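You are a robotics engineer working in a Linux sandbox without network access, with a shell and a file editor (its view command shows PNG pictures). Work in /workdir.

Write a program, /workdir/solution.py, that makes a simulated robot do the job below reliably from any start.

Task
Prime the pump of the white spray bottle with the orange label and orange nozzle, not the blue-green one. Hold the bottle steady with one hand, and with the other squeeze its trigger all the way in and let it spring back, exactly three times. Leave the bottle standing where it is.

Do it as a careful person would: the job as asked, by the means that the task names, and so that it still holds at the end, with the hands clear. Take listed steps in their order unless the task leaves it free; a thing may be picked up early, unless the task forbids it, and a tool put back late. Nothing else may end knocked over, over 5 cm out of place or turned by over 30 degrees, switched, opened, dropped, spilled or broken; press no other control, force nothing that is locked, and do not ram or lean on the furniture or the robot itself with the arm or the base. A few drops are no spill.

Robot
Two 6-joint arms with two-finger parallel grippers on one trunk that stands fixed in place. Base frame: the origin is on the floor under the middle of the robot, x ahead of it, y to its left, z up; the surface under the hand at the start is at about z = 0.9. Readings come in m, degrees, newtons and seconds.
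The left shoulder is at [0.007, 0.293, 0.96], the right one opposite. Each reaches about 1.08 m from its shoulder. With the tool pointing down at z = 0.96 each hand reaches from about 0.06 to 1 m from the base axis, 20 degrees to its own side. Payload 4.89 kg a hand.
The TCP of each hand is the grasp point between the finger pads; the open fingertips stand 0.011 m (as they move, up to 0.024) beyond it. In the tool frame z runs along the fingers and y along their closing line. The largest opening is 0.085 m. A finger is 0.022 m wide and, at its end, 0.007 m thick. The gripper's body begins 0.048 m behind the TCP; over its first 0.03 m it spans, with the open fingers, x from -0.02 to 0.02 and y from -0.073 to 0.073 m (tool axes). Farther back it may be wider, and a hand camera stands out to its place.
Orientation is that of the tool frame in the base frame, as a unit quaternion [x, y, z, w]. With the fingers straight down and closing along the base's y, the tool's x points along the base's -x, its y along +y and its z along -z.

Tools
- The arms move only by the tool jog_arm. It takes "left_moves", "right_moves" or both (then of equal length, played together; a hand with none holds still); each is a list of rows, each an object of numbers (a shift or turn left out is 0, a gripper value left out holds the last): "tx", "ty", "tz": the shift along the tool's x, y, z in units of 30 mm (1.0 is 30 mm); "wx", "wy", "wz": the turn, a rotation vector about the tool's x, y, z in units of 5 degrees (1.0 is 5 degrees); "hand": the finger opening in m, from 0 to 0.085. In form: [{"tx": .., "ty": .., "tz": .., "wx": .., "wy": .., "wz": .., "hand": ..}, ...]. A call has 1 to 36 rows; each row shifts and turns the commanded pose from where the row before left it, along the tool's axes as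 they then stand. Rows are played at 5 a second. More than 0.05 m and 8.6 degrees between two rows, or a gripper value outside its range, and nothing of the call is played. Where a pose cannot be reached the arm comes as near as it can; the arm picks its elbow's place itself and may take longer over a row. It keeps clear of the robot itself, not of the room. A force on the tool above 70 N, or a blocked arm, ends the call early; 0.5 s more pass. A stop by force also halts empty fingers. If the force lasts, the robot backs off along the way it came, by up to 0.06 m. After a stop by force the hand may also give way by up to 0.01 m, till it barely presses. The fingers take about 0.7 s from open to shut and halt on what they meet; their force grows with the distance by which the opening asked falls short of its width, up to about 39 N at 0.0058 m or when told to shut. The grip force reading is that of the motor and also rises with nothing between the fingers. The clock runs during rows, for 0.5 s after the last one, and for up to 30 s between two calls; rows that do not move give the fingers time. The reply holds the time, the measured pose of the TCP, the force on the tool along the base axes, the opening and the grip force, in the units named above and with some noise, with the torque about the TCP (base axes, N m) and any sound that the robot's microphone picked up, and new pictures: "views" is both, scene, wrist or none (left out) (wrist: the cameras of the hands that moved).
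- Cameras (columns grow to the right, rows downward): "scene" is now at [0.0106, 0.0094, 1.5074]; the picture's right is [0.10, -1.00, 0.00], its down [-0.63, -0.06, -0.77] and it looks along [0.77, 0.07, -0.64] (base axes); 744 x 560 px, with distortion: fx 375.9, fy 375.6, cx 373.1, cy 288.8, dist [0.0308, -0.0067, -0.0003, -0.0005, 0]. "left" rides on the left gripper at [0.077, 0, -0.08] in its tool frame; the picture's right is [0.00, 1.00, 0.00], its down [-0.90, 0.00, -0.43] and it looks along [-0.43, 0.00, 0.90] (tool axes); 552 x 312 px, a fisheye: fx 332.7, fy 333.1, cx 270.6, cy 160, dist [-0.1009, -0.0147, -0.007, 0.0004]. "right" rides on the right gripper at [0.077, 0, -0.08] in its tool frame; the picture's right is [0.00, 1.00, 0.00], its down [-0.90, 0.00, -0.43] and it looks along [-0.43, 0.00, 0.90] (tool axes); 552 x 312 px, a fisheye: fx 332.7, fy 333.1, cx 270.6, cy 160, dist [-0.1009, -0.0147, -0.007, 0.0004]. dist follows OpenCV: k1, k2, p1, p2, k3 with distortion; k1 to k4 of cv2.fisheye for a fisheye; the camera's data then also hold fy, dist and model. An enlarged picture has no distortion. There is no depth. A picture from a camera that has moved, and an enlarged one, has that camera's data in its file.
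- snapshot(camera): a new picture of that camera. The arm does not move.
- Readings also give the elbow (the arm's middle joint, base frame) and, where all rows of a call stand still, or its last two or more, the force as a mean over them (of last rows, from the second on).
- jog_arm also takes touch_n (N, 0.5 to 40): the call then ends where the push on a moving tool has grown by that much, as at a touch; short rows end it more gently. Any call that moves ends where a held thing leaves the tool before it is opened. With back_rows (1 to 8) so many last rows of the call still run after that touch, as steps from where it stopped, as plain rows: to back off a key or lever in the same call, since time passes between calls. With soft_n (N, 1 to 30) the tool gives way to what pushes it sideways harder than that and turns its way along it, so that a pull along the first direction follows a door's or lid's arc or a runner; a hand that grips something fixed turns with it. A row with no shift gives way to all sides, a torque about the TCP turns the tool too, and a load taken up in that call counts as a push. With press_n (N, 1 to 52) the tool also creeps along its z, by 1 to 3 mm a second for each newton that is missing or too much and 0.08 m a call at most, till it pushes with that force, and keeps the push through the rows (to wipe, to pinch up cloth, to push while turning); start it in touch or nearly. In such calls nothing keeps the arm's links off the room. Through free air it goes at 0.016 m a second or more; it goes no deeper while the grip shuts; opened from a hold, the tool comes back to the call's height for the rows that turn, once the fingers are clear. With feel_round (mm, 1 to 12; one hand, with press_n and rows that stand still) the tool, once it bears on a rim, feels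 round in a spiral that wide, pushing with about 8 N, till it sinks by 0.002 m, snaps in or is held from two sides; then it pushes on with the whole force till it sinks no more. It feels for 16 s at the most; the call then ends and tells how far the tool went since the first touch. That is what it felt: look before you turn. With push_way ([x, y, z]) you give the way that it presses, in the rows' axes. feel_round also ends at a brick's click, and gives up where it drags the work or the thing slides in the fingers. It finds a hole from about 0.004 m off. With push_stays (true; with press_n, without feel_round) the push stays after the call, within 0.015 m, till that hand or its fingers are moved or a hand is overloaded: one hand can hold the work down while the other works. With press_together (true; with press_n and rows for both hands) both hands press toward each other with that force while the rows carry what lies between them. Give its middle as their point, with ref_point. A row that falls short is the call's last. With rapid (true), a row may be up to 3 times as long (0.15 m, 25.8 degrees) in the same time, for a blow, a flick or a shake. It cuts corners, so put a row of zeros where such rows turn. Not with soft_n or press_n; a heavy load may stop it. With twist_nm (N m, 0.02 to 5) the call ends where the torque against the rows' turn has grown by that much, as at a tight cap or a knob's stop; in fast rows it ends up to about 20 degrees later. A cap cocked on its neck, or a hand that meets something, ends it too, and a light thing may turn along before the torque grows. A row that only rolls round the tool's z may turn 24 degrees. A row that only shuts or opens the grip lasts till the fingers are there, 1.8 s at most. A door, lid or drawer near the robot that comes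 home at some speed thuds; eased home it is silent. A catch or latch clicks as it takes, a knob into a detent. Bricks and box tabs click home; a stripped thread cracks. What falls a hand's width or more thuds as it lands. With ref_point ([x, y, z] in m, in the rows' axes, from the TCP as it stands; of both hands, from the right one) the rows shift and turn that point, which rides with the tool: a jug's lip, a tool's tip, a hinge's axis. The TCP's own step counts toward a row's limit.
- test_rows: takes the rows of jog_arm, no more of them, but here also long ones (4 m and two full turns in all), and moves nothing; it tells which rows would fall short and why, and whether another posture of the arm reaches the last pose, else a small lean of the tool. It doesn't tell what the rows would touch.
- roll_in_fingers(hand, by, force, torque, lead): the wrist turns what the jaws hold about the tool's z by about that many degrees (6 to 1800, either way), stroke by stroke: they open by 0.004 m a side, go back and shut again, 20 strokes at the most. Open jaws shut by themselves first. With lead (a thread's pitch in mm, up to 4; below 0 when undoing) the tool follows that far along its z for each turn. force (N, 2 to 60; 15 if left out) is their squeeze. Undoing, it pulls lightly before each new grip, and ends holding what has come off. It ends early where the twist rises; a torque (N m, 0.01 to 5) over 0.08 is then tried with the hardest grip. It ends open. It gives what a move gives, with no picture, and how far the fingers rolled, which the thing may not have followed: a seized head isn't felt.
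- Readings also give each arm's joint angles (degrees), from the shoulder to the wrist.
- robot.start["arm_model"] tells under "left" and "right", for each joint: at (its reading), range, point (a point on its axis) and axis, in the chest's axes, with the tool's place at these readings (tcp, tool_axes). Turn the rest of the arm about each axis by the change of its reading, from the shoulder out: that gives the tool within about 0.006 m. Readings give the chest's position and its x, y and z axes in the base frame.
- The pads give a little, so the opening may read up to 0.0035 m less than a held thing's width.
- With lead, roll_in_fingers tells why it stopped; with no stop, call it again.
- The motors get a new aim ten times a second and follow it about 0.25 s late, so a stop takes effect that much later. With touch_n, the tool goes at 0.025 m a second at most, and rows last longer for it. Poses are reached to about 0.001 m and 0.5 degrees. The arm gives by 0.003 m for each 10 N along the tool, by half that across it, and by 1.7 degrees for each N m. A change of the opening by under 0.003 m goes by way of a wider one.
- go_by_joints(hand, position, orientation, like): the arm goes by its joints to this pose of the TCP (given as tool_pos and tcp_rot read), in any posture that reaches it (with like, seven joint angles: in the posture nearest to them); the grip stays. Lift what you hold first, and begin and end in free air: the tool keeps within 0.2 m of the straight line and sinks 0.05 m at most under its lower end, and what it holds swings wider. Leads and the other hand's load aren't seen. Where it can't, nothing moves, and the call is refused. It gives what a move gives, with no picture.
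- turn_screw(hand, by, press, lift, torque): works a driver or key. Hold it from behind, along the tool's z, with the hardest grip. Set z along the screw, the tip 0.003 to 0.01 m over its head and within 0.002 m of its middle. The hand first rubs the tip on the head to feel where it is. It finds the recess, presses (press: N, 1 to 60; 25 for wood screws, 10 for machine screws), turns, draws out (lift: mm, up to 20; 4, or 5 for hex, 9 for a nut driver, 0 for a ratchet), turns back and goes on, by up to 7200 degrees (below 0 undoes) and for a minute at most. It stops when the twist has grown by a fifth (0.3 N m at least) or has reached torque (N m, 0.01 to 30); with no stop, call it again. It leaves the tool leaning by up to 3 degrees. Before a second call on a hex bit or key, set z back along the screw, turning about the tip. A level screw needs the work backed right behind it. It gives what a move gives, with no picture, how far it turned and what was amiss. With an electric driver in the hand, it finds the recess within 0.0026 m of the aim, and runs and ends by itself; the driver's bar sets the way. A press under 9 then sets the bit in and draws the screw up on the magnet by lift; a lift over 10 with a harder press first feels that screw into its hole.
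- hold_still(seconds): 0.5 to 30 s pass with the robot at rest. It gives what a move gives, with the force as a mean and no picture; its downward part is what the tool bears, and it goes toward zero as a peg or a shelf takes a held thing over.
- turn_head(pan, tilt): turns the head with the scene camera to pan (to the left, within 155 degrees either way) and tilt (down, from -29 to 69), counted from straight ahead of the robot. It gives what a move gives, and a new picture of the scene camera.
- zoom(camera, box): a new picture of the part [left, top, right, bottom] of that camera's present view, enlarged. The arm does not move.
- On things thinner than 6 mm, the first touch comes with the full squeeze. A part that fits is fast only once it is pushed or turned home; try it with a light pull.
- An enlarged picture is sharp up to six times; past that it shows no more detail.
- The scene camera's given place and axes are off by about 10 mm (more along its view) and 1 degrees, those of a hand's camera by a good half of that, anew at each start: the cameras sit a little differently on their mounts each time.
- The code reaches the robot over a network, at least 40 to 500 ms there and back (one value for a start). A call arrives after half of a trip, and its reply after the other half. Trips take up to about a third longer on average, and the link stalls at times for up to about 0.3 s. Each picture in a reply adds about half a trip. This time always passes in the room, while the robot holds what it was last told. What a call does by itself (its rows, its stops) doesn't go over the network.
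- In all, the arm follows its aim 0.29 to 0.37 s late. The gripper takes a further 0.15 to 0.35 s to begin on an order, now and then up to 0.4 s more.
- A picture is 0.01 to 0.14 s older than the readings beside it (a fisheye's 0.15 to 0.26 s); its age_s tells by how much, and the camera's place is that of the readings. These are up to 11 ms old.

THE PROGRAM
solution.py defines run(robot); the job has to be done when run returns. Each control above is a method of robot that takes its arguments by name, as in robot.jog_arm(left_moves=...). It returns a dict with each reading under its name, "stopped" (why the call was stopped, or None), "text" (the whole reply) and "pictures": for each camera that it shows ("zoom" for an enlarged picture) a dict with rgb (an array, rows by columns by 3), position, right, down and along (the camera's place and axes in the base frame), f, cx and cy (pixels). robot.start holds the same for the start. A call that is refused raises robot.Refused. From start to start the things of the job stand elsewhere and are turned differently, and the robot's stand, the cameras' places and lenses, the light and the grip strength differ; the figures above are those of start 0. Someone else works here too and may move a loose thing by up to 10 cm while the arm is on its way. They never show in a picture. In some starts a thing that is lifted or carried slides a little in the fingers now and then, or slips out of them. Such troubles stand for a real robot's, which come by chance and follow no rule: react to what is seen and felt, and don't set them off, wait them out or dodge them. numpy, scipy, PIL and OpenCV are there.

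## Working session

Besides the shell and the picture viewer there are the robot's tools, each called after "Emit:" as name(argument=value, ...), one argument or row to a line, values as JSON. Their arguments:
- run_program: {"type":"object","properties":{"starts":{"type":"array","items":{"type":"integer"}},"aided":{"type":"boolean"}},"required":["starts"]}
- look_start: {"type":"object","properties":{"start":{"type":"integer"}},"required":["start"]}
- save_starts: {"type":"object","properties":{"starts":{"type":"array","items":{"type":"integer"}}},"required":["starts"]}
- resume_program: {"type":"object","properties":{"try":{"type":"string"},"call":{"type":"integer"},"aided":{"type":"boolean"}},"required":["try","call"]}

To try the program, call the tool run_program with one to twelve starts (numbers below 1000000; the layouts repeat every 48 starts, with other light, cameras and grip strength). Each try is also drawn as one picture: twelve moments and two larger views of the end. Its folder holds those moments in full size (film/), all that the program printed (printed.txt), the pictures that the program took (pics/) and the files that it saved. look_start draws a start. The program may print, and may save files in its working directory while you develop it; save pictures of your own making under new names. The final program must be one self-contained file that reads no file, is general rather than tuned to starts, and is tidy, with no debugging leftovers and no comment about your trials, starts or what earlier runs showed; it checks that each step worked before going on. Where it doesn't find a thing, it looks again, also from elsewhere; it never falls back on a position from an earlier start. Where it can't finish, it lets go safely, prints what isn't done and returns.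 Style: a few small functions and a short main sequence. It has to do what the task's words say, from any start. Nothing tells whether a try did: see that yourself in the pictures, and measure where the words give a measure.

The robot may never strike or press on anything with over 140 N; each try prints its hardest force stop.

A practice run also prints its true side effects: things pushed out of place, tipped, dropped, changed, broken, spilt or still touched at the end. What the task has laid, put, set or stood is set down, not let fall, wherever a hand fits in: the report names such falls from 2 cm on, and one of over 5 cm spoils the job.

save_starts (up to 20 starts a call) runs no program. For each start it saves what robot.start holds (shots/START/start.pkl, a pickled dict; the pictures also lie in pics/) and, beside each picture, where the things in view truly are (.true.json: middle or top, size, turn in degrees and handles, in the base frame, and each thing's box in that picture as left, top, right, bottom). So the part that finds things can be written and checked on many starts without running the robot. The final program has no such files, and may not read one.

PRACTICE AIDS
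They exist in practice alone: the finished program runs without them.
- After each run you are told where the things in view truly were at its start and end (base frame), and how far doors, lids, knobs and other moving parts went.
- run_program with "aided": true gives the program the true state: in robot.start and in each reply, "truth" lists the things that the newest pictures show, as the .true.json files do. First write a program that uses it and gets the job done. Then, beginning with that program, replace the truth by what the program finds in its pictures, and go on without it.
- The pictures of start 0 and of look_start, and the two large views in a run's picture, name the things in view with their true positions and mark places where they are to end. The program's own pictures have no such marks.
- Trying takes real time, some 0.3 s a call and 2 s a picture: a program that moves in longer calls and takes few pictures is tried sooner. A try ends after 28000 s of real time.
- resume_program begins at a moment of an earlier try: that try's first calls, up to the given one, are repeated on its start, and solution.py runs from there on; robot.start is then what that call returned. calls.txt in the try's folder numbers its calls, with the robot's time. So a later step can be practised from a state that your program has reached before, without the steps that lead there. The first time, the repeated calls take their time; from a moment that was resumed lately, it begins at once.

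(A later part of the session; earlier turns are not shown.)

```bash
cd /workdir && ls dev runs && cat dev/a_head.py dev/p_see.py
```

```text
dev:
a_head.py
b_plan.py
c_move.py
d_truth.py
e1.py
e2.py
e3.py
e4.py
e5.py
e6.py
e7.py
e8.py
fits.pkl
kin.py
lib.py
lst.py
lst2.py
m1.png
m2.png
mont.py
p_see.py
plan0.py
plan1.py
plans.txt
r.png
r2.png
rect.py
t1.py
t10.py
t11.py
t2.py
t3.py
t4.py
t5.py
t6.py
t7.py
t8.py
t9.py
top.py
v1.py
v2.py
v3.py
v4.py
v5.py
v6.py
v7.py
vlib.py

runs:
003_start4
004_start20
005_start6
006_start6
007_start6
008_start20
009_start34
009_start6
010_start0
010_start1
010_start12
010_start13
010_start19
010_start2
010_start3
010_start5
010_start7
010_start8
"""Prime the orange spray bottle: one hand holds its body, the other squeezes its trigger three times.

A bottle pose is [x, y, z, heading]: the foot of its neck's axis and the way its nozzle points.
The bottle's own frame has x along the nozzle and z up. Lengths are in m, angles in radians.
"""
from collections import namedtuple
from itertools import product

import cv2
import numpy as np
from scipy.optimize import least_squares, minimize
from scipy.spatial.transform import Rotation

HANDS = ("left", "right")
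STROKES = 3
UP = np.array([0.0, 0.0, 1.0])
BENCH = 0.9             # height of the work surface
CLUTTER = 0.094           # the arms stay this far above it, over the small things that stand on it
SHELVING = 1.0          # tall things may stand beyond this x
OPEN = 0.085            # finger opening
HOLD_HEIGHT = 0.154     # the bottle's waist
SQUEEZE_HEIGHT = 0.202  # the lower half of the trigger, opposite the collar
LOOKOUT = 0.2           # distance from which the hands look at the bottle


class Trouble(Exception):
    """A step did not work."""


def turn_z(angle):
    return Rotation.from_euler("z", angle).as_matrix()


def placed(points, bottle):
    """Points of the bottle's frame, in the base frame."""
    return np.asarray(points) @ turn_z(bottle[3]).T + bottle[:3]



def slab(outline, half_width):
    return np.array([[x, y, z] for x, z in outline for y in (-half_width, half_width)]) / 1000


def drum(radius, low, high):
    return np.array([[radius * np.cos(a), radius * np.sin(a), z] for a in np.arange(16) * np.pi / 8 for z in (low, high)]) / 1000


# The top of the bottle as convex parts: the heights of its tier, whether it is orange, and its corners (in mm).
NECK = (0, 0.207), False, drum(13.8, 175, 207)
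COLLAR = (0.207, 0.237), True, drum(16, 207, 225)
STEM = (0.207, 0.237), True, drum(10.7, 225, 237.5)
LEVER = (0.207, 0.237), True, slab([(32.5, 243), (39.5, 246), (46.5, 222), (40.5, 220)], 6.2)
TRIGGER = (0.207, 0.237), True, slab([(40.5, 220), (46.5, 222), (44, 200.5), (39, 200.5)], 6.2)
TAIL = (0.207, 0.237), False, slab([(-16, 237.5), (-35, 225), (-39, 229), (-37, 238)], 11.5)
HEAD = (0.237, 1), False, slab([(-37, 237.5), (12.5, 238.5), (44.5, 248), (44.5, 268.5), (-25, 266.5)], 11.5)
NOZZLE = (0.237, 1), True, slab([(44.5, 251.5), (58, 251.5), (58, 264.5), (44.5, 264.5)], 7)
PARTS = NECK, COLLAR, STEM, LEVER, TRIGGER, TAIL, HEAD, NOZZLE


# ---------------------------------------------------------------- seeing

HEAD_MIDDLE = 0.23 * UP
Sighting = namedtuple("Sighting", "bottle spread match area")


def camera_axes(picture):
    return np.array([picture["right"], picture["down"], picture["along"]])


def project(picture, points):
    """The pixels at which a picture shows points of the base frame."""
    local = (points - picture["position"]) @ camera_axes(picture).T
    flat = local[..., :2] / np.maximum(local[..., 2:], 1e-3)
    radius = np.linalg.norm(flat, axis=-1, keepdims=True) + 1e-9
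    if picture.get("model") == "fisheye":
        bent = np.arctan(radius) * np.polyval([*picture["dist"][::-1], 1], np.arctan(radius) ** 2)
    else:
        bent = radius * np.polyval([*picture.get("dist", [])[1::-1], 1], radius ** 2)
    pixels = flat * bent / radius * [picture["f"], picture.get("fy", picture["f"])] + [picture["cx"], picture["cy"]]
    return np.where(radius < 1.8, pixels, -99).astype(np.float32)


def sample(picture, image, points):
    """The image's values at a two-dimensional array of points; zero outside it."""
    return cv2.remap(image, project(picture, points), None, cv2.INTER_LINEAR)


def find_mount(pictures, place, tool):
    """Where a hand's camera truly sits in the tool's frame, by the edges of the open pads' dark inner faces.

    The pictures show them against different backgrounds; the last one was taken at this tool pose.
    """
    shade = np.mean([np.log(cv2.GaussianBlur(picture["rgb"].mean(2, dtype=np.float32), (0, 0), 1) + 10) for picture in pictures], 0)
    edges = [([x, z], [np.sign(x), 0]) for x in (-0.011, 0.013) for z in np.linspace(-0.012, 0.005, 5)]
    edges += [([x, 0.011], [0, 1]) for x in np.linspace(-0.006, 0.006, 5)]
    rim, outward = np.array([[[x, y, z], [a, 0, b]] for (x, z), (a, b) in edges for y in (-0.0435, 0.0435)]).swapaxes(0, 1)
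    picture = pictures[-1]
    mount = (picture["position"] - place) @ tool
    for step in (0.0016, 0.0003):
        mounts = mount + step * np.array(list(product(range(-13, 14), repeat=3)))
        outside, inside = (sample(picture, shade, (rim + side * outward - mounts[:, None]) @ tool.T + picture["position"])
                           for side in (0.0012, -0.0012))
        mount = mounts[np.tanh(2 * (outside - inside)).sum(1).argmax()]
    return mount


def close_up(picture, middle):
    """An upright view without distortion of the 20 by 16 cm round a point, one pixel a mm."""
    distance = np.linalg.norm(middle - picture["position"])
    along = (middle - picture["position"]) / distance
    right = np.cross(along, UP) / np.linalg.norm(along[:2])
    down = np.cross(along, right)
    rows, columns = np.mgrid[-80:80, -100:100][..., None] / 1000
    points = middle + columns * right + rows * down
    return dict(position=picture["position"], right=right, down=down, along=along, f=1000 * distance, cx=100, cy=80,
                points=points, rgb=sample(picture, picture["rgb"], points))


def render(view, bottle):
    """How much of each pixel of a close-up the bottle's orange parts would cover."""
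    x, _, z = (view["position"] - bottle[:3]) @ turn_z(bottle[3])
    farness = [(abs(z - np.clip(z, *tier)), abs(x - np.clip(x, corners[:, 0].min(), corners[:, 0].max())))
               for tier, _, corners in PARTS]
    canvas = np.zeros((4 * 160, 4 * 200), np.uint8)
    for _, (_, orange, corners) in sorted(zip(farness, PARTS), key=lambda pair: pair[0], reverse=True):
        outline = cv2.convexHull(np.int32(16 * (4 * project(view, placed(corners, bottle)) + 1.5)))
        cv2.fillConvexPoly(canvas, outline, 255 * orange, shift=4)
    return cv2.resize(canvas, (200, 160), interpolation=cv2.INTER_AREA) / np.float32(255)


def orangeness(picture):
    """From 0 to 1 for each pixel, once the picture's commonest grey is made neutral."""
    colours = picture["rgb"].astype(np.float32) + 6
    tints = np.log(colours / colours[..., 1:2])[(colours.min(2) > 45) & (colours.max(2) < 255)][::7]
    cast = np.zeros(3, np.float32)
    for reach in (0.3, 0.2, 0.1):
        cast = np.median(np.vstack([cast, tints[np.linalg.norm(tints - cast, axis=1) < reach]]), 0)
    red, green, blue = cv2.split(colours / np.exp(cast))
    return np.clip(((red - green) / (red + green) - 0.2 * (green - blue) / (green + blue) - 0.07) / 0.13, 0, 1)


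def blur(image, width):
    return cv2.GaussianBlur(image, (0, 0), width)


def candidates(picture):
    """Places where the picture shows a collar: orange, with none just above and below. The clearest come first."""
    orange = orangeness(picture)
    grid = np.dstack(np.meshgrid(np.arange(0.3, 1.3, 0.004), np.arange(-0.8, 0.8, 0.004), BENCH))
    collar, neck, head = (blur(sample(picture, orange, grid + z * UP), 1.2) for z in (0.208, 0.18, 0.255))
    score = collar - neck - head
    peaks = (score == cv2.dilate(score, np.ones((15, 15)))) & (score > 0.25)
    return list(zip(score[peaks], grid[peaks]))


def sight(picture, guess, error):
    """Fit the orange parts within 3 cm of a guess, for a camera that is off by `error` there."""
    view = close_up(picture, guess + HEAD_MIDDLE)
    seen = sample(picture, orangeness(picture), view["points"])
    trust = np.maximum(seen, np.clip(view["rgb"].max(2) / 20 - 2, 0.1, 1)).astype(np.float32)  # a dark finger may hide it
    starts = []
    for heading in np.radians(range(0, 360, 12)):
        model = render(view, np.r_[guess, heading])[30:-30, 30:-30]
        scores = cv2.matchTemplate(trust * (2 * seen - 1), model - 0.5 * blur(model, 4), cv2.TM_CCORR)
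        _, score, _, (column, row) = cv2.minMaxLoc(scores)
        starts.append((score, *guess + ((column - 30) * view["right"] + (row - 30) * view["down"]) / 1000, heading))
    bottle = np.array(max(starts)[1:])

    def misfit(pose):
        return blur(trust * (render(view, pose) - seen), 1.2).ravel()

    steps = np.diag([0.0, 0.0, 0.0, 0.05])
    steps[:3, :3] = camera_axes(view) * [[0.0006], [0.0006], [view["f"] * 1.5e-5]]
    for _ in range(8):
        rates = np.array([misfit(bottle + step) - misfit(bottle - step) for step in steps]) / 2
        firmness = rates @ rates.T + 0.1 * np.eye(4)
        bottle = bottle - np.clip(np.linalg.solve(firmness, rates @ misfit(bottle)), -2, 2) @ steps
    model = render(view, bottle)
    near = trust * (blur(model, 4) > 0.03)
    model, seen = blur(model, 1.5), blur(seen, 1.5)
    common = (near * model * seen).sum()
    match = common / np.sqrt((near * model ** 2).sum() * (near * seen ** 2).sum() + 1)
    spread = 9 * steps.T @ np.linalg.inv(firmness) @ steps + np.diag([error, error, error, 0.02]) ** 2
    spread[:3, :3] += np.outer(view["along"], view["along"]) * (0.1 * (view["f"] / 1000) ** 2) ** 2  # blur shrinks far things
    return Sighting(bottle, spread, match, common)


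def combine(sightings):
    """The bottle pose that agrees best with the sightings and with the height of the bench."""
    first = max(sightings, key=lambda s: -s.spread[3, 3]).bottle
    weight = np.diag([0, 0, 0.005 ** -2, 0])
    pull = weight @ (BENCH - first)
    for sighting in sightings:
        weight = weight + np.linalg.inv(sighting.spread)
        pull = pull + np.linalg.solve(sighting.spread, difference(sighting.bottle, first))
    return first + np.linalg.solve(weight, pull)


def difference(one, other):
    """From one bottle pose to another, with the heading the short way round."""
    return np.r_[one[:3] - other[:3], (one[3] - other[3] + np.pi) % (2 * np.pi) - np.pi]
```

```bash
cd /workdir && cat dev/b_plan.py dev/c_move.py
```

```text
# ---------------------------------------------------------------- planning

Grasp = namedtuple("Grasp", "hand job bearing pitch camera_up")  # bearing: the way in, counted from the nozzle
JOINTS = [0, 1, 3, 4, 5, 6]  # the seventh joint of the readings is fixed


class Arm:
    """Kinematics of one arm, for many postures at once."""

    def __init__(self, start, hand):
        model, chest = start["arm_model"][hand], np.array(start["chest axes"])
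        self.home, self.limits = np.radians(model["at"])[JOINTS], np.radians(model["range"])[JOINTS].T
        self.points = np.array(model["point"])[JOINTS] @ chest + start["chest position"]
        self.axes = np.array(model["axis"])[JOINTS] @ chest
        self.tcp = np.array(model["tcp"]) @ chest + start["chest position"]
        self.tool = (np.array(model["tool_axes"]) @ chest).T

    def forward(self, joints):
        """The tool's place and axes, and a point and the axis of each joint."""
        turn, shift, points, axes = np.tile(np.eye(3), (len(joints), 1, 1)), 0, [], []
        for point, axis, angle in zip(self.points, self.axes, (joints - self.home).T):
            points.append(turn @ point + shift)
            axes.append(turn @ axis)
            turn = turn @ Rotation.from_rotvec(np.outer(angle, axis)).as_matrix()
            shift = points[-1] - turn @ point
        return turn @ self.tcp + shift, turn @ self.tool, np.stack(points, 1), np.stack(axes, 1)

    def inverse(self, places, tools, joints):
        """Joint angles for these tool poses, starting from `joints`, and which of them are sound."""
        wrist_side = np.sign(joints[:, 4])
        for _ in range(40):
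            place, tool, points, axes = self.forward(joints)
            twist = Rotation.from_matrix(tools @ tool.transpose(0, 2, 1)).as_rotvec()
            miss = np.hstack([places - place, 0.3 * twist])
            rates = np.concatenate([np.cross(axes, place[:, None] - points), 0.3 * axes], 2)
            step = np.linalg.solve(rates @ rates.transpose(0, 2, 1) + 1e-4 * np.eye(6), rates @ miss[..., None])[..., 0]
            joints = np.clip(joints + step / np.maximum(1, 3 * abs(step).max(1, keepdims=True)), *self.limits)
        bent = (joints[:, 2] > np.radians(10)) & (joints[:, 4] * wrist_side > np.radians(17))
        return joints, bent & (np.linalg.norm(miss, axis=1) < 0.001)

    def balls(self, joints, gaps):
        """Balls [x, y, z, radius] that cover the gripper at these openings and the arm up to the elbow."""
        place, tool, points, _ = self.forward(joints)
        chain = [points[:, 2], points[:, 3], points[:, 4], points[:, 5] - 0.1 * tool[:, :, 2]]
        links = [a + (b - a) * t for a, b in zip(chain, chain[1:]) for t in np.arange(0, 1, 0.2)]
        grip = np.vstack([gripper_balls(gap) for gap in gaps])
        centres = np.hstack([grip[:, :3] @ tool.transpose(0, 2, 1) + place[:, None], np.stack(links, 1)])
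        radii = np.r_[grip[:, 3], [0.05] * len(links)]
        return np.dstack([centres, np.tile(radii, (len(joints), 1))])


def gripper_balls(gap):
    """Balls that cover the pads, their links, the camera and the body, in the tool's frame."""
    y, out = gap / 2, 0.2 * (OPEN - gap)  # the fingers move out as they close
    links = [((y + 0.007, out + 0.005), (y + 0.007, out - 0.02), 0.004),
             ((y + 0.008, out - 0.032), (0.013, -0.07), 0.013),
             ((y + 0.024, out - 0.038), (0.062, out - 0.085), 0.007),
             ((0.004, -0.055), (0.035, -0.085), 0.009)]
    fingers = [[up * x, side * y, z, 0.009] for a, b, x in links for y, z in np.linspace(a, b, 4)
               for up, side in product((1, -1), repeat=2)]
    body = [[0.079, 0, -0.094, 0.018], [0.05, 0, -0.107, 0.01], [-0.036, 0, -0.095, 0.025]]
    return np.array(fingers + body + [[0, 0, z, 0.042] for z in np.arange(-0.12, -0.28, -0.03)])


def clearance(some, others):
    """The narrowest gap between two sets of balls."""
    a, b = some[..., :, None, :], others[..., None, :, :]
    return (np.linalg.norm(a[..., :3] - b[..., :3], axis=-1) - a[..., 3] - b[..., 3]).min((-1, -2))


def grasp_pose(grasp, bottle, back=0.0):
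    """The TCP's place and axes for a grasp, or `back` short of it; at the lookout, it is high enough to see the head."""
    level = np.array([np.cos(grasp.bearing), np.sin(grasp.bearing), 0])
    across = np.cross(level, UP) * (1 if grasp.camera_up else -1)
    along = level * np.cos(grasp.pitch) - UP * np.sin(grasp.pitch)
    if grasp.job == "hold":  # a sloping hand holds lower, to pass under the other one
        place = (HOLD_HEIGHT - 0.05 * np.sin(grasp.pitch)) * UP - (0.005 + back) * along
    else:  # centred between the back of the collar and the trigger when it is fully in
        forward = across * np.sign(across[0])
        place = SQUEEZE_HEIGHT * UP + forward * (0.0195 * forward[0] - 0.008) + level * (0.019 * level[0] - 0.004 - back)
    if back >= LOOKOUT:
        place[2] = 0.26
    return placed(place, bottle), turn_z(bottle[3]) @ np.column_stack([np.cross(across, along), across, along])


def postures(arm, grasps, bottle, back=0.0):
    """Joint angles for grasps: the wrist hangs from the forearm with the camera up, stands on it otherwise."""
    places, tools = map(np.array, zip(*(grasp_pose(grasp, bottle, back) for grasp in grasps)))
    seeds = np.radians([[15, 35, 70, 10, -60, 0] if grasp.camera_up else [15, 45, 70, 180, 60, 0] for grasp in grasps])
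    return arm.inverse(places, tools, seeds)


def options(arm, hand, job, bottle):
    """The grasps that this arm can make for a job, with their balls and what they cost."""
    if job == "hold":
        bearings, styles, gaps = range(0, 360, 4), [(0, True), (25, False)], (0.055,)
    else:
        bearings, styles, gaps = np.r_[75:133:3, 228:286:3], [(0, True), (10, True), (11, False), (20, False)], (OPEN, 0.06)
    grasps = [Grasp(hand, job, np.radians(b), np.radians(pitch), up) for b, (pitch, up) in product(bearings, styles)
              if np.cos(np.radians(b) + bottle[3]) > -0.2]
    joints, sound = postures(arm, grasps, bottle)
    for back in (LOOKOUT / 2, LOOKOUT):
        sound &= postures(arm, grasps, bottle, back)[1]
    balls = arm.balls(joints, gaps)
    height = np.where(balls[..., 0] > 0.5, balls[..., 2] - balls[..., 3], 9).min(1) - bottle[2]
    depth = (balls[..., 0] + balls[..., 3]).max(1)
    sound &= (height > CLUTTER - 0.015) & (depth < max(SHELVING, bottle[0] + 0.08))
    corners = placed(np.vstack([TAIL[2], HEAD[2], NOZZLE[2]]), bottle)
    room = clearance(balls, np.pad(corners, ((0, 0), (0, 1))))
    sound &= room > -0.004  # the balls overstate the finger links
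    bearing = np.array([grasp.bearing for grasp in grasps])
    slant = np.sin(bearing) / 0.6 if job == "hold" else np.maximum(np.cos(bearing) / 0.14, np.cos(bearing) / -0.28)
    cost = slant ** 2 + (0.4 / joints[:, 2]) ** 2 + (0.35 / joints[:, 4]) ** 2
    cost += 60 * np.maximum(0, depth - SHELVING) + 500 * np.maximum(0, CLUTTER - height) + 500 * np.maximum(0, 0.006 - room)
    return [(grasps[i], balls[i], cost[i]) for i in np.argsort(cost) if sound[i]]


def make_plan(arms, bottle):
    """The cheapest pair of grasps (hold, squeeze) that leaves room between the two hands."""
    best, plan = np.inf, None
    for holder, squeezer in (HANDS, HANDS[::-1]):
        holds = options(arms[holder], holder, "hold", bottle)
        for (hold, hold_balls, hold_cost), (squeeze, balls, cost) in product(
                holds, options(arms[squeezer], squeezer, "squeeze", bottle)):
            if hold_cost + cost < best:
                room = clearance(hold_balls, balls)
                total = hold_cost + cost + (max(0, 0.02 - room) / 0.008) ** 2
                if room > 0.004 and total < best:
                    best, plan = total, (hold, squeeze)
    if plan is None:
        raise Trouble("the two hands cannot both reach the bottle")
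    return plan

# ---------------------------------------------------------------- moving

class Rig:
    """The robot and its latest readings."""

    def __init__(self, robot):
        self.robot, self.now = robot, dict(robot.start)
        self.arms = {hand: Arm(robot.start, hand) for hand in HANDS}

    def do(self, control, **arguments):
        try:
            reply = getattr(self.robot, control)(**arguments)
        except self.robot.Refused as refusal:
            raise Trouble(f"{control} was refused: {refusal}")
        self.now.update(reply)
        if reply.get("stopped"):
            raise Trouble(f"{control} was stopped: {reply['stopped']}")
        return reply

    def pose(self, hand):
        return np.array(self.now[hand + "_tool_pos"]), Rotation.from_quat(self.now[hand + "_tcp_rot"]).as_matrix()

    def joints(self, hand):
        return np.radians(self.now[hand + "_joint angles"])[JOINTS]

    def gap(self, hand):
        return self.now[hand + "_finger_gap"]


def follow(rig, hand, poses, **guard):
    """Take the TCP through closely spaced poses, and check that it arrives."""
    rows = []
    for (here, axes), (there, new_axes) in zip([rig.pose(hand)] + poses, poses):
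        turn = Rotation.from_matrix(axes.T @ new_axes).as_rotvec(degrees=True)
        rows.append(dict(zip(("tx", "ty", "tz", "wx", "wy", "wz"), np.r_[(there - here) @ axes / 0.03, turn / 5].tolist())))
    for first in range(0, len(rows), 36):
        rig.do("jog_arm", **{hand + "_moves": rows[first:first + 36]}, **guard)
    if np.linalg.norm(rig.pose(hand)[0] - poses[-1][0]) > 0.01:
        raise Trouble(f"the {hand} hand did not reach its place")


def glide(rig, hand, place, tool, step=0.02, **guard):
    """Move the TCP in a straight line."""
    here, axes = rig.pose(hand)
    turn = Rotation.from_matrix(axes.T @ tool).as_rotvec()
    shares = np.linspace(0, 1, 2 + int(max(np.linalg.norm(place - here) / step, np.linalg.norm(turn) / 0.08)))[1:]
    follow(rig, hand, [(here + (place - here) * s, axes @ Rotation.from_rotvec(turn * s).as_matrix()) for s in shares], **guard)


def swing(rig, hand, joints):
    """Move the arm evenly by its joints to a posture with the wrist on the same side."""
    change = joints - rig.joints(hand)
    steps = 2 + int(abs(change) @ [1.0, 1.0, 0.8, 0.45, 0.45, 0.35] / 0.042)
    places, tools = rig.arms[hand].forward(np.linspace(rig.joints(hand), joints, steps)[1:])[:2]
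    follow(rig, hand, list(zip(places, tools)))


def set_fingers(rig, hand, gaps):
    """Take the fingers through these openings and let them settle; returns the reply."""
    return rig.do("jog_arm", **{hand + "_moves": [{"hand": gap} for gap in gaps] + [{}] * 4})


def parking_posture(rig, hand, camera_up):
    """High up, back and to the side: clear of the bench and of the scene camera's view."""
    side = 1 if hand == "left" else -1
    angles = [-15 * side, 90, 180] if camera_up else [-40 * side, 150, 0]
    tool = Rotation.from_euler("ZYZ", angles, degrees=True).as_matrix()
    seed = np.radians([[0, 0, 90, 0, -60, 0] if camera_up else [0, 0, 90, 120, 80, 0]])
    return rig.arms[hand].inverse(np.array([[0.5, 0.28 * side, 1.33]]), tool[None], seed)[0][0]


def park(rig, hand, camera_up=None):
    """Bring the hand to its parking place, and there turn its wrist over if asked."""
    is_up = rig.joints(hand)[4] < 0
    swing(rig, hand, parking_posture(rig, hand, is_up))
    if camera_up not in (None, is_up):
        joints = parking_posture(rig, hand, camera_up)
        place, tool = (value[0] for value in rig.arms[hand].forward(joints[None])[:2])
        rig.do("go_by_joints", hand=hand, position=place.tolist(), like=np.insert(np.degrees(joints), 2, 0).tolist(),
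               orientation=Rotation.from_matrix(tool).as_quat().tolist())


def go_to_lookout(rig, grasp, bottle):
    if (rig.joints(grasp.hand)[4] < 0) != grasp.camera_up:
        park(rig, grasp.hand, grasp.camera_up)
    swing(rig, grasp.hand, postures(rig.arms[grasp.hand], [grasp], bottle, LOOKOUT)[0][0])
```

```bash
cd /workdir && cat dev/d_truth.py dev/e7.py dev/vlib.py dev/v6.py dev/t4.py
```

```text
np.set_printoptions(precision=4,suppress=True,linewidth=160)
def true_bottle(s):
    T={t['name']:t for t in s['truth']}
    if 'degreasing spray' not in T: return None,T
    b=T['degreasing spray']; az=np.radians(b['yaw']+180)
    return np.array([b['centre'][0]-0.003*np.cos(az),b['centre'][1]-0.003*np.sin(az),0.9,az]),T
def state(rig,tag,hold=None,sq=None):
    b,T=true_bottle(rig.now)
    s='%s t=%.1f '%(tag,rig.now['time_s'])
    if b is not None:
        t=T['degreasing spray']; s+=f"{t['centre']} yaw {t['yaw']} tilt {t['tilt']} trig {T.get('degreasing spray trigger',{}).get('now')}"
    for g in (hold,sq):
        if g: R=rig.pose(g.hand)[1]; s+=f" | {g.job} gap {rig.gap(g.hand)} grip {rig.now[g.hand+'_grasp_force']} F {np.round(R.T@rig.now[g.hand+'_wrist_force'],1)}"
    print(s,[l for l in rig.now['text'].split('\n') if 'heard' in l])
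import pickle
DATA=[]
def shot(rig,tag,cams):
    for c in cams:
        r=rig.do('snapshot',camera=c); b,T=true_bottle(r)
        DATA.append(dict(tag=tag,cam=c,pic=r['pictures'][c],bottle=b,truth=T,pose={h:rig.pose(h) for h in HANDS},gap={h:rig.gap(h) for h in HANDS}))
        if b is not None: rig.b=b
    state(rig,tag,*rig.plan)
def run(robot):
    rig=Rig(robot); rig.b,T=true_bottle(robot.start); rig.plan=(None,None); state(rig,'start')
    for c in HANDS: DATA.append(dict(tag='start',cam=c,pic=robot.start['pictures'][c],bottle=rig.b,truth=T,pose={h:rig.pose(h) for h in HANDS},gap={h:rig.gap(h) for h in HANDS}))
    try: go(rig)
    except Trouble as e: print('TROUBLE',e)
    pickle.dump(DATA,open('data.pkl','wb'))
def go(rig):
    for h in HANDS:
        p,R=rig.pose(h); glide(rig,h,np.r_[p[:2],1.3],R,step=0.04)
    for h in HANDS: park(rig,h)
    shot(rig,'park',('left','right','scene'))
    p=DATA[-1]['pic']; d=rig.b[:3]+0.23*UP-p['position']; z=d@p['along']; u,v=p['cx']+p['f']*(d@p['right'])/z,p['cy']+p['f']*(d@p['down'])/z
    r=rig.do('zoom',camera='scene',box=[int(u-62),int(v-47),int(u+62),int(v+47)]); DATA.append(dict(DATA[-1],cam='zoom',pic=r['pictures']['zoom']))
    for _ in range(3):
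        b=rig.b; hold,sq=rig.plan=make_plan(rig.arms,b); print(hold,sq)
        for g in (hold,sq): go_to_lookout(rig,g,b)
        shot(rig,'lookout',HANDS)
        if np.linalg.norm(rig.b-b)>0.01: print('MOVED');continue
        glide(rig,hold.hand,*grasp_pose(hold,b,0.1)); shot(rig,'hold10',HANDS)
        if np.linalg.norm(rig.b-b)>0.01: print('MOVED'); glide(rig,hold.hand,*grasp_pose(hold,b,LOOKOUT)); continue
        break
    glide(rig,hold.hand,*grasp_pose(hold,b),touch_n=5); shot(rig,'hold0',[sq.hand])
    set_fingers(rig,hold.hand,[0.07,0.06,0.05,0.04,0.0]); shot(rig,'held',[sq.hand]); b=rig.b
    glide(rig,sq.hand,*grasp_pose(sq,b,0.08)); shot(rig,'sq8',[sq.hand])
    glide(rig,sq.hand,*grasp_pose(sq,b),touch_n=5); shot(rig,'sq0',[sq.hand])
    for k in range(3):
        set_fingers(rig,sq.hand,[0.07,0.063,0.056,0.049,0.042,0.03]); shot(rig,'squeezed',[sq.hand][:k==0])
        set_fingers(rig,sq.hand,[0.052,0.06,0.07,0.085]); shot(rig,'released',[sq.hand][:k==0])
    glide(rig,sq.hand,*grasp_pose(sq,b,0.1)); glide(rig,sq.hand,*grasp_pose(sq,b,LOOKOUT))
    set_fingers(rig,hold.hand,[0.05,0.06,0.07,0.085]); glide(rig,hold.hand,*grasp_pose(hold,b,0.1),touch_n=5); glide(rig,hold.hand,*grasp_pose(hold,b,LOOKOUT))
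    shot(rig,'end',[sq.hand])
import sys,time,pickle,glob,os; sys.path.insert(0,'dev')
exec(open('dev/a_head.py').read()+open('dev/p_see.py').read())
np.set_printoptions(precision=1,suppress=True,linewidth=170)
from mont import mont
def dataset(pat='runs/010_*/data.pkl'):
    out=[]
    for f in sorted(glob.glob(pat)):
        c=f.replace('data.pkl','cal.pkl')
        if os.path.exists(c): out+=pickle.load(open(c,'rb')); continue
        D=pickle.load(open(f,'rb')); s=int(f.split('start')[1].split('/')[0])
        for h in HANDS:
            E=[d for d in D if d['cam']==h and d['tag'] in('start','park')][:2]
            m=find_mount([d['pic'] for d in E],*E[-1]['pose'][h])
            for d in D:
                if d['cam']==h: p,R=d['pose'][h]; d['pic']=dict(d['pic'],position=p+R@m)
        for d in D: d['s']=s
        pickle.dump(D,open(c,'wb')); out+=D
    return out
from vlib import *
D=dataset(sys.argv[1] if len(sys.argv)>1 else 'runs/010_*/data.pkl'); rng=np.random.default_rng(0); G={}; fits=[]
U=np.array([1000,1000,1000,57.3])
for d in D:
    if d['bottle'] is None or d['tag'] not in ('park','lookout','sq8') or d['cam']=='scene': continue
    b=d['bottle']; dist=np.linalg.norm(b[:3]+HEAD_MIDDLE-d['pic']['position']); t=time.time()
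    s=sight(d['pic'],b[:3]+rng.normal(size=3)*[.006,.006,0],0.02 if d['cam']=='zoom' else 0.008*dist)
    ax=camera_axes(close_up(d['pic'],b[:3]+HEAD_MIDDLE)); e=difference(s.bottle,b); sd=np.sqrt(np.r_[np.diag(ax@s.spread[:3,:3]@ax.T),s.spread[3,3]])
    az=np.degrees((np.arctan2(ax[2,1],ax[2,0])-b[3]+np.pi)%(2*np.pi)-np.pi)
    print(d['s'],d['tag'],d['cam'][0],'up' if d['pic']['down'][2]<0 else 'dn','b%.0f'%az,np.r_[ax@e[:3],e[3]]*U,sd*U,'m%.2f a%.0f'%(s.match,s.area))
    G.setdefault((d['s'],d['tag']),[b]).append(s); fits.append((d,s.bottle))
print(time.time()-t)
for tag in ('park','lookout'):
    print(tag); print(np.array([difference(combine(v[1:]),v[0])*U for k,v in G.items() if k[1]==tag]).T)
pickle.dump(fits,open('dev/fits.pkl','wb'))
import sys,time,pickle; sys.path.insert(0,'dev')
exec(open('dev/a_head.py').read()+open('dev/b_plan.py').read())
import plan0, plan1
s0=plan1.s0; arms={h:Arm(s0,h) for h in HANDS}
H50,S85,S50=plan0.hand(0.05),plan0.hand(0.085),plan0.hand(0.05)
def report(tag,bottle):
    t=time.time()
    try: hold,sq=make_plan(arms,bottle)
    except Trouble: print(tag,np.round(bottle[:2],3),round(np.degrees(bottle[3])),'NO PLAN'); return None
    put=lambda P,pr:np.vstack(P)@pr[1].T+pr[0]
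    c=min(plan0.dist(put(H50,grasp_pose(hold,bottle)),put(S,grasp_pose(sq,bottle))) for S in (S85,S50))
    w=lambda a:int(round((np.degrees(a)+180)%360-180))
    d=lambda g:f"{g.hand[0]} az{w(g.bearing+bottle[3]):4d} b{w(g.bearing):4d} p{w(g.pitch):2d}{'F' if g.camera_up else 'N'} el{np.degrees(postures(arms[g.hand],[g],bottle)[0][0,2]):4.0f} j5{np.degrees(postures(arms[g.hand],[g],bottle)[0][0,4]):4.0f}"
    print(tag,np.round(bottle[:2],2),w(bottle[3]),'| hold',d(hold),'| sq',d(sq),'| clr %.0f'%(1000*c),'%.1fs'%(time.time()-t))
    return hold,sq
if __name__=='__main__':
    a=arms['left']; p,T,P,A=a.forward(a.home[None]); print(P,p)
    for s,o,noz,j in plan1.layouts(): report(s,np.r_[o,np.radians(noz)])
```

```bash
cd /workdir && sed -i 's/if room > 0.004 and total < best:/if room > 0 and total < best:/' dev/b_plan.py && python dev/t4.py | tail -37; cat dev/plan0.py | head -70; cat dev/t11.py; cat dev/t10.py
```

```text
  [0.463 0.106 1.327]]] [[0.463 0.106 1.185]]
0 [ 0.68 -0.05] -1 | hold r az  11 b  12 p 0F el 102 j5-103 | sq l az -91 b -90 p20N el  84 j5  22 | clr 17 0.5s
1 [ 0.96 -0.12] -52 | hold l az -60 b  -8 p25N el  24 j5  50 | sq r az  56 b 108 p20N el  55 j5  36 | clr 13 0.9s
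2 [ 0.87 -0.14] 155 | hold l az -29 b 176 p 0F el  47 j5 -87 | sq r az  62 b -93 p20N el  78 j5  31 | clr 13 0.7s
3 [ 0.82 -0.17] -65 | hold l az -49 b  16 p 0F el  54 j5 -64 | sq r az  25 b  90 p20N el  99 j5  68 | clr 14 0.5s
4 [ 0.63 -0.15] 86 | hold l az -70 b-156 p 0F el  84 j5 -41 | sq r az   5 b -81 p 0F el 110 j5-105 | clr 3 1.5s
5 [ 0.73 -0.06] -76 | hold l az -60 b  16 p 0F el  81 j5 -43 | sq r az  14 b  90 p20N el 105 j5  94 | clr 14 0.5s
6 [ 0.85 -0.02] 122 | hold l az -58 b-180 p 0F el  58 j5 -40 | sq r az  32 b -90 p20N el  82 j5  73 | clr 12 0.5s
7 [ 0.98 -0.13] -173 | hold r az  31 b-156 p 0F el  50 j5 -61 | sq l az -50 b 123 p20N el  18 j5  59 | clr 14 0.6s
8 [0.7  0.03] -153 | hold r az  31 b-176 p 0F el  94 j5 -82 | sq l az -63 b  90 p20N el 104 j5  38 | clr 14 0.6s
9 [ 0.65 -0.  ] 169 | hold l az -15 b 176 p 0F el 101 j5-105 | sq r az  76 b -93 p20N el 106 j5  28 | clr 13 0.6s
10 [ 0.89 -0.04] 114 | hold l az -66 b-180 p 0F el  35 j5 -32 | sq r az  24 b -90 p20N el  76 j5  81 | clr 12 0.6s
11 [ 0.72 -0.08] -163 | hold r az  21 b-176 p 0F el 101 j5 -84 | sq l az -73 b  90 p20N el  88 j5  36 | clr 14 0.6s
12 [ 0.61 -0.1 ] 82 | hold r az  38 b -44 p 0F el 119 j5 -58 | sq l az -26 b-108 p11N el 107 j5  99 | clr 12 2.2s
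13 [0.71 0.1 ] 89 | hold r az  69 b -20 p 0F el  75 j5 -36 | sq l az  -4 b -93 p20N el 109 j5 105 | clr 14 1.9s
14 [ 0.83 -0.02] 30 | hold r az  42 b  12 p 0F el  75 j5 -58 | sq l az -63 b -93 p20N el  73 j5  39 | clr 17 0.5s
15 [ 0.85 -0.2 ] 135 | hold l az -49 b 176 p 0F el  38 j5 -65 | sq r az  45 b -90 p20N el  91 j5  43 | clr 14 0.5s
16 [ 0.84 -0.21] 53 | hold r az  37 b -16 p 0F el  86 j5 -46 | sq l az -37 b -90 p20N el  53 j5  82 | clr 14 1.1s
17 [ 0.75 -0.05] 155 | hold l az -29 b 176 p 0F el  84 j5 -84 | sq r az  65 b -90 p20N el  95 j5  34 | clr 14 0.5s
18 [ 0.75 -0.02] -148 | hold r az  36 b-176 p 0F el  91 j5 -68 | sq l az -58 b  90 p20N el  93 j5  47 | clr 14 0.6s
19 [0.66 0.11] -79 | hold l az -43 b  36 p 0F el 111 j5 -47 | sq r az  29 b 108 p20N el  98 j5  93 | clr 16 0.7s
20 [ 1.  -0.1] -88 | hold l az -52 b  36 p25N el  14 j5  56 | sq r az  26 b 114 p11N el  57 j5  70 | clr 4 0.7s
21 [ 0.67 -0.02] 109 | hold l az -59 b-168 p 0F el  95 j5 -41 | sq r az  22 b -87 p10F el  90 j5 -93 | clr 6 0.7s
22 [ 0.79 -0.05] 61 | hold r az  45 b -16 p 0F el  83 j5 -52 | sq l az -29 b -90 p20N el  85 j5  82 | clr 14 1.2s
23 [ 0.86 -0.04] 13 | hold r az  25 b  12 p 0F el  74 j5 -79 | sq l az -77 b -90 p20N el  56 j5  28 | clr 17 0.4s
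24 [0.72 0.  ] -177 | hold r az   7 b-176 p 0F el  87 j5-113 | sq l az -84 b  93 p20N el  90 j5  23 | clr 13 0.6s
25 [ 0.73 -0.07] -13 | hold l az -25 b -12 p 0F el  84 j5 -93 | sq r az  77 b  90 p20N el  92 j5  23 | clr 17 0.5s
26 [ 0.95 -0.11] 12 | hold r az  12 b   0 p 0F el  60 j5 -89 | sq l az -66 b -78 p20N el  12 j5  41 | clr 12 0.5s
27 [ 0.66 -0.05] -134 | hold r az  50 b-176 p 0F el 106 j5 -46 | sq l az -44 b  90 p20N el 106 j5  70 | clr 14 0.9s
28 [ 0.94 -0.11] 133 | hold l az -43 b-176 p 0F el  21 j5 -65 | sq r az  43 b -90 p20N el  67 j5  52 | clr 11 0.6s
29 [ 0.74 -0.04] -119 | hold r az  53 b 172 p 0F el  90 j5 -42 | sq l az -29 b  90 p11N el  95 j5  85 | clr 9 1.4s
30 [ 0.88 -0.14] -53 | hold l az -37 b  16 p 0F el  42 j5 -76 | sq r az  37 b  90 p20N el  82 j5  55 | clr 14 0.5s
31 [0.76 0.02] -11 | hold l az -23 b -12 p 0F el  90 j5 -86 | sq r az  79 b  90 p20N el  80 j5  26 | clr 17 0.4s
32 [ 0.78 -0.07] -84 | hold l az -64 b  20 p 0F el  66 j5 -38 | sq r az   9 b  93 p20N el  96 j5  99 | clr 14 0.5s
33 [0.73 0.02] -172 | hold r az  12 b-176 p 0F el  88 j5-107 | sq l az -79 b  93 p20N el  93 j5  25 | clr 13 0.6s
34 [ 0.77 -0.04] -59 | hold l az -43 b  16 p 0F el  81 j5 -63 | sq r az  31 b  90 p20N el  97 j5  73 | clr 14 0.5s
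35 [0.65 0.04] 98 | hold r az  62 b -36 p 0F el  95 j5 -40 | sq l az -10 b-108 p20N el 113 j5 106 | clr 16 1.9s
import sys; sys.path.insert(0,'dev')
from kin import *; import pickle, json, itertools
from scipy.spatial import cKDTree
np.set_printoptions(precision=3,suppress=True,linewidth=150)
Z=np.array([0,0,1.])
def box(c,h,R=np.eye(3),d=0.005):
    ax=[np.linspace(-a,a,max(2,int(2*a/d)+1)) for a in h]
    G=np.stack(np.meshgrid(*ax),-1).reshape(-1,3)
    G=G[(np.abs(np.abs(G)-h)<1e-9).any(1)]
    return G@R.T+c
def link(a,b,hw,ht):
    a,b=np.array([0,*a]),np.array([0,*b]); z=(b-a)/np.linalg.norm(b-a); x=np.array([1.,0,0])
    return box((a+b)/2,[hw,ht,np.linalg.norm(b-a)/2+ht*.7],np.stack([x,np.cross(z,x),z],1))
def cyl(r,z0,z1):
    t,z=np.meshgrid(np.arange(0,6.28,0.13),np.arange(z0,z1+1e-6,0.006)); return np.stack([r*np.cos(t),r*np.sin(t),z],-1).reshape(-1,3)
def hand(g):
    y=0.037-(0.085-g)/2; adv=np.sqrt(0.0575**2-y*y)-0.044
    pads=[];rest=[]
    for s in (1,-1):
        pads.append(box([0,s*(g/2+0.0067),-0.0075+adv],[0.011,0.0067,0.0187]))
        k=(s*(g/2+0.008),-0.032+adv); o=(s*(g/2+0.024),-0.038+adv)
        rest+= [link((s*0.013,-0.076),k,0.0195,0.006),link(k,o,0.0135,0.007),link(o,(s*0.062,-0.085+adv),0.0135,0.0065),link((s*.03,-.082),(s*0.062,-0.085+adv),0.007,0.006)]
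    rest+=[box([0,0,-0.073],[0.015,0.025,0.025]),cyl(0.0378,-0.25,-0.097),box([-0.041,0,-0.0965],[0.014,0.017,0.0175])]
    Rc=Rot.from_rotvec([0,-0.445,0]).as_matrix()
    rest+=[box([0.079,0,-0.094],[0.0125,0.0135,0.012],Rc),box([0.052,0,-0.107],[0.018,0.005,0.005],Rc)]
    return np.vstack(pads),np.vstack(rest)
HEAD=np.vstack([box([0.008,0,0.252],[0.036,0.012,0.017]),box([-0.034,0,0.24],[0.007,0.012,0.018]),box([-0.024,0,0.24],[0.005,0.012,0.012]),box([0.051,0,0.258],[0.007,0.009,0.009])])
TRIG=box([0.042,0,0.22],[0.005,0.007,0.021])
def body():
    P=[]
    for z in np.arange(0.06,0.225,0.005):
        a=np.interp(z,[0.09,0.11,0.134,0.16,0.18,0.204,0.205],[.052,.048,.037,.024,.0135,.0135,.016]); b=np.interp(z,[0.09,0.11,0.134,0.16,0.18,0.204,0.205],[.029,.027,.023,.018,.0135,.0135,.016])
        t=np.arange(0,6.28,0.15); P.append(np.stack([a*np.cos(t),b*np.sin(t),0*t+z],1))
    return np.vstack(P)
BODY=body()
def hold_pose(az,pitch,up,z=0.145):
    R=frame(az,pitch,up); return np.array([0,0,z])-0.008*R[:,2],R
def sq_pose(az,pitch,up,z=0.207):
    R=frame(az,pitch,up); c=R[:,1]*np.sign(R[0,1]); t=np.array([0.041,0,0]); zz=frame(az,0,up)[:,2]
    lo,hi=sorted([0,t@zz])
    return np.array([0,0,z])+c*((t@c-0.016)/2)+zz*(hi+lo)/2+0.000*zz,R
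def dist(A,B): return cKDTree(A).query(B)[0].min()
if __name__=='__main__':
    put=lambda P,pr:P@pr[1].T+pr[0]
    H46,H85,S80,S52=hand(0.047),hand(0.085),hand(0.08),hand(0.052)
    print('squeeze clearance to head / bottle body (mm); az 90=straight side; az<90 comes from the tail side')
    for up in (1,-1):
      for p in (0,10,20,30):
        print(up,p,[ (az,int(1000*min(dist(put(np.vstack(S),sq_pose(az,p,up)),HEAD) for S in (S80,S52))),int(1000*dist(put(S52[1],sq_pose(az,p,up)),np.vstack([BODY,TRIG])))) for az in (60,75,90,105,120)])
    print('hold clearance to head+trigger, lowest point')
    for up in (1,-1):
      for p in (0,10,15,20,25,30):
        print(up,p,[ (az,int(1000*dist(put(H46[1],hold_pose(az,p,up)),np.vstack([HEAD,TRIG])))) for az in (0,30,60,90,120,150,180)],put(H46[1],hold_pose(0,p,up))[:,2].min().round(3))
    print('hand-hand: rows hold az (0 from tail, 180 from nozzle; between = squeezer side)')
    azs=(-40,-20,0,20,40,140,160,180,200,220)
    print(azs)
    for hp,hu in [(0,1),(10,1),(25,-1)]:
      for sp,su in [(0,1),(15,1),(20,-1)]:
        for saz in (65,90,115):
            S=put(np.vstack(S80),sq_pose(saz,sp,su)); t=cKDTree(S)
            print((hp,hu),(sp,su),saz,[int(1000*t.query(put(np.vstack(H46),hold_pose(az,hp,hu)))[0].min()) for az in azs])
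import sys; sys.path.insert(0,'dev')
from t4 import *
from scipy.spatial import cKDTree
L={s:np.r_[o,np.radians(noz)] for s,o,noz,j in plan1.layouts()}
w=lambda a:int(round((np.degrees(a)+180)%360-180))
for b in (L[20],np.r_[1.0,-0.1,.9,np.radians(-100)],np.r_[1.0,-0.1,.9,np.radians(150)],np.r_[0.975,-0.12,.9,np.radians(135)],L[4]):
    R=[]
    for hh,sh in (HANDS,HANDS[::-1]):
        S=options(arms[sh],sh,'squeeze',b)
        for (h,hb,hc),(s,sb,sc) in product(options(arms[hh],hh,'hold',b),S): R.append((clearance(hb,sb),h,s))
    R.sort(key=lambda r:-r[0]); print(b)
    for c,h,s in R[:3]:
        hp,sp=grasp_pose(h,b),grasp_pose(s,b); out=[]
        for X in (S85,S50):
            A=np.vstack(plan0.hand(0.06)); Bq=np.vstack(X)
            d,i=cKDTree(A@hp[1].T+hp[0]).query(Bq@sp[1].T+sp[0]); k=d.argmin(); out.append((round(d[k]*1000),A[i[k]].round(3).tolist(),Bq[k].round(3).tolist()))
        print('  ',round(c*1000),h.hand,w(h.bearing+b[3]),w(h.bearing),w(h.pitch),'|',w(s.bearing+b[3]),w(s.bearing),w(s.pitch),s.camera_up,min(out))
import sys; sys.path.insert(0,'dev')
from t4 import *
H=np.arange(-180,180,10)
for xy in eval(sys.argv[1]):
    row=''
    for h in H:
        try: hold,sq=make_plan(arms,np.r_[xy,0.9,np.radians(h)]); row+=hold.hand[0] if hold.camera_up else hold.hand[0].upper()
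        except Trouble: row+='.'
    print(xy,row,flush=True)
```

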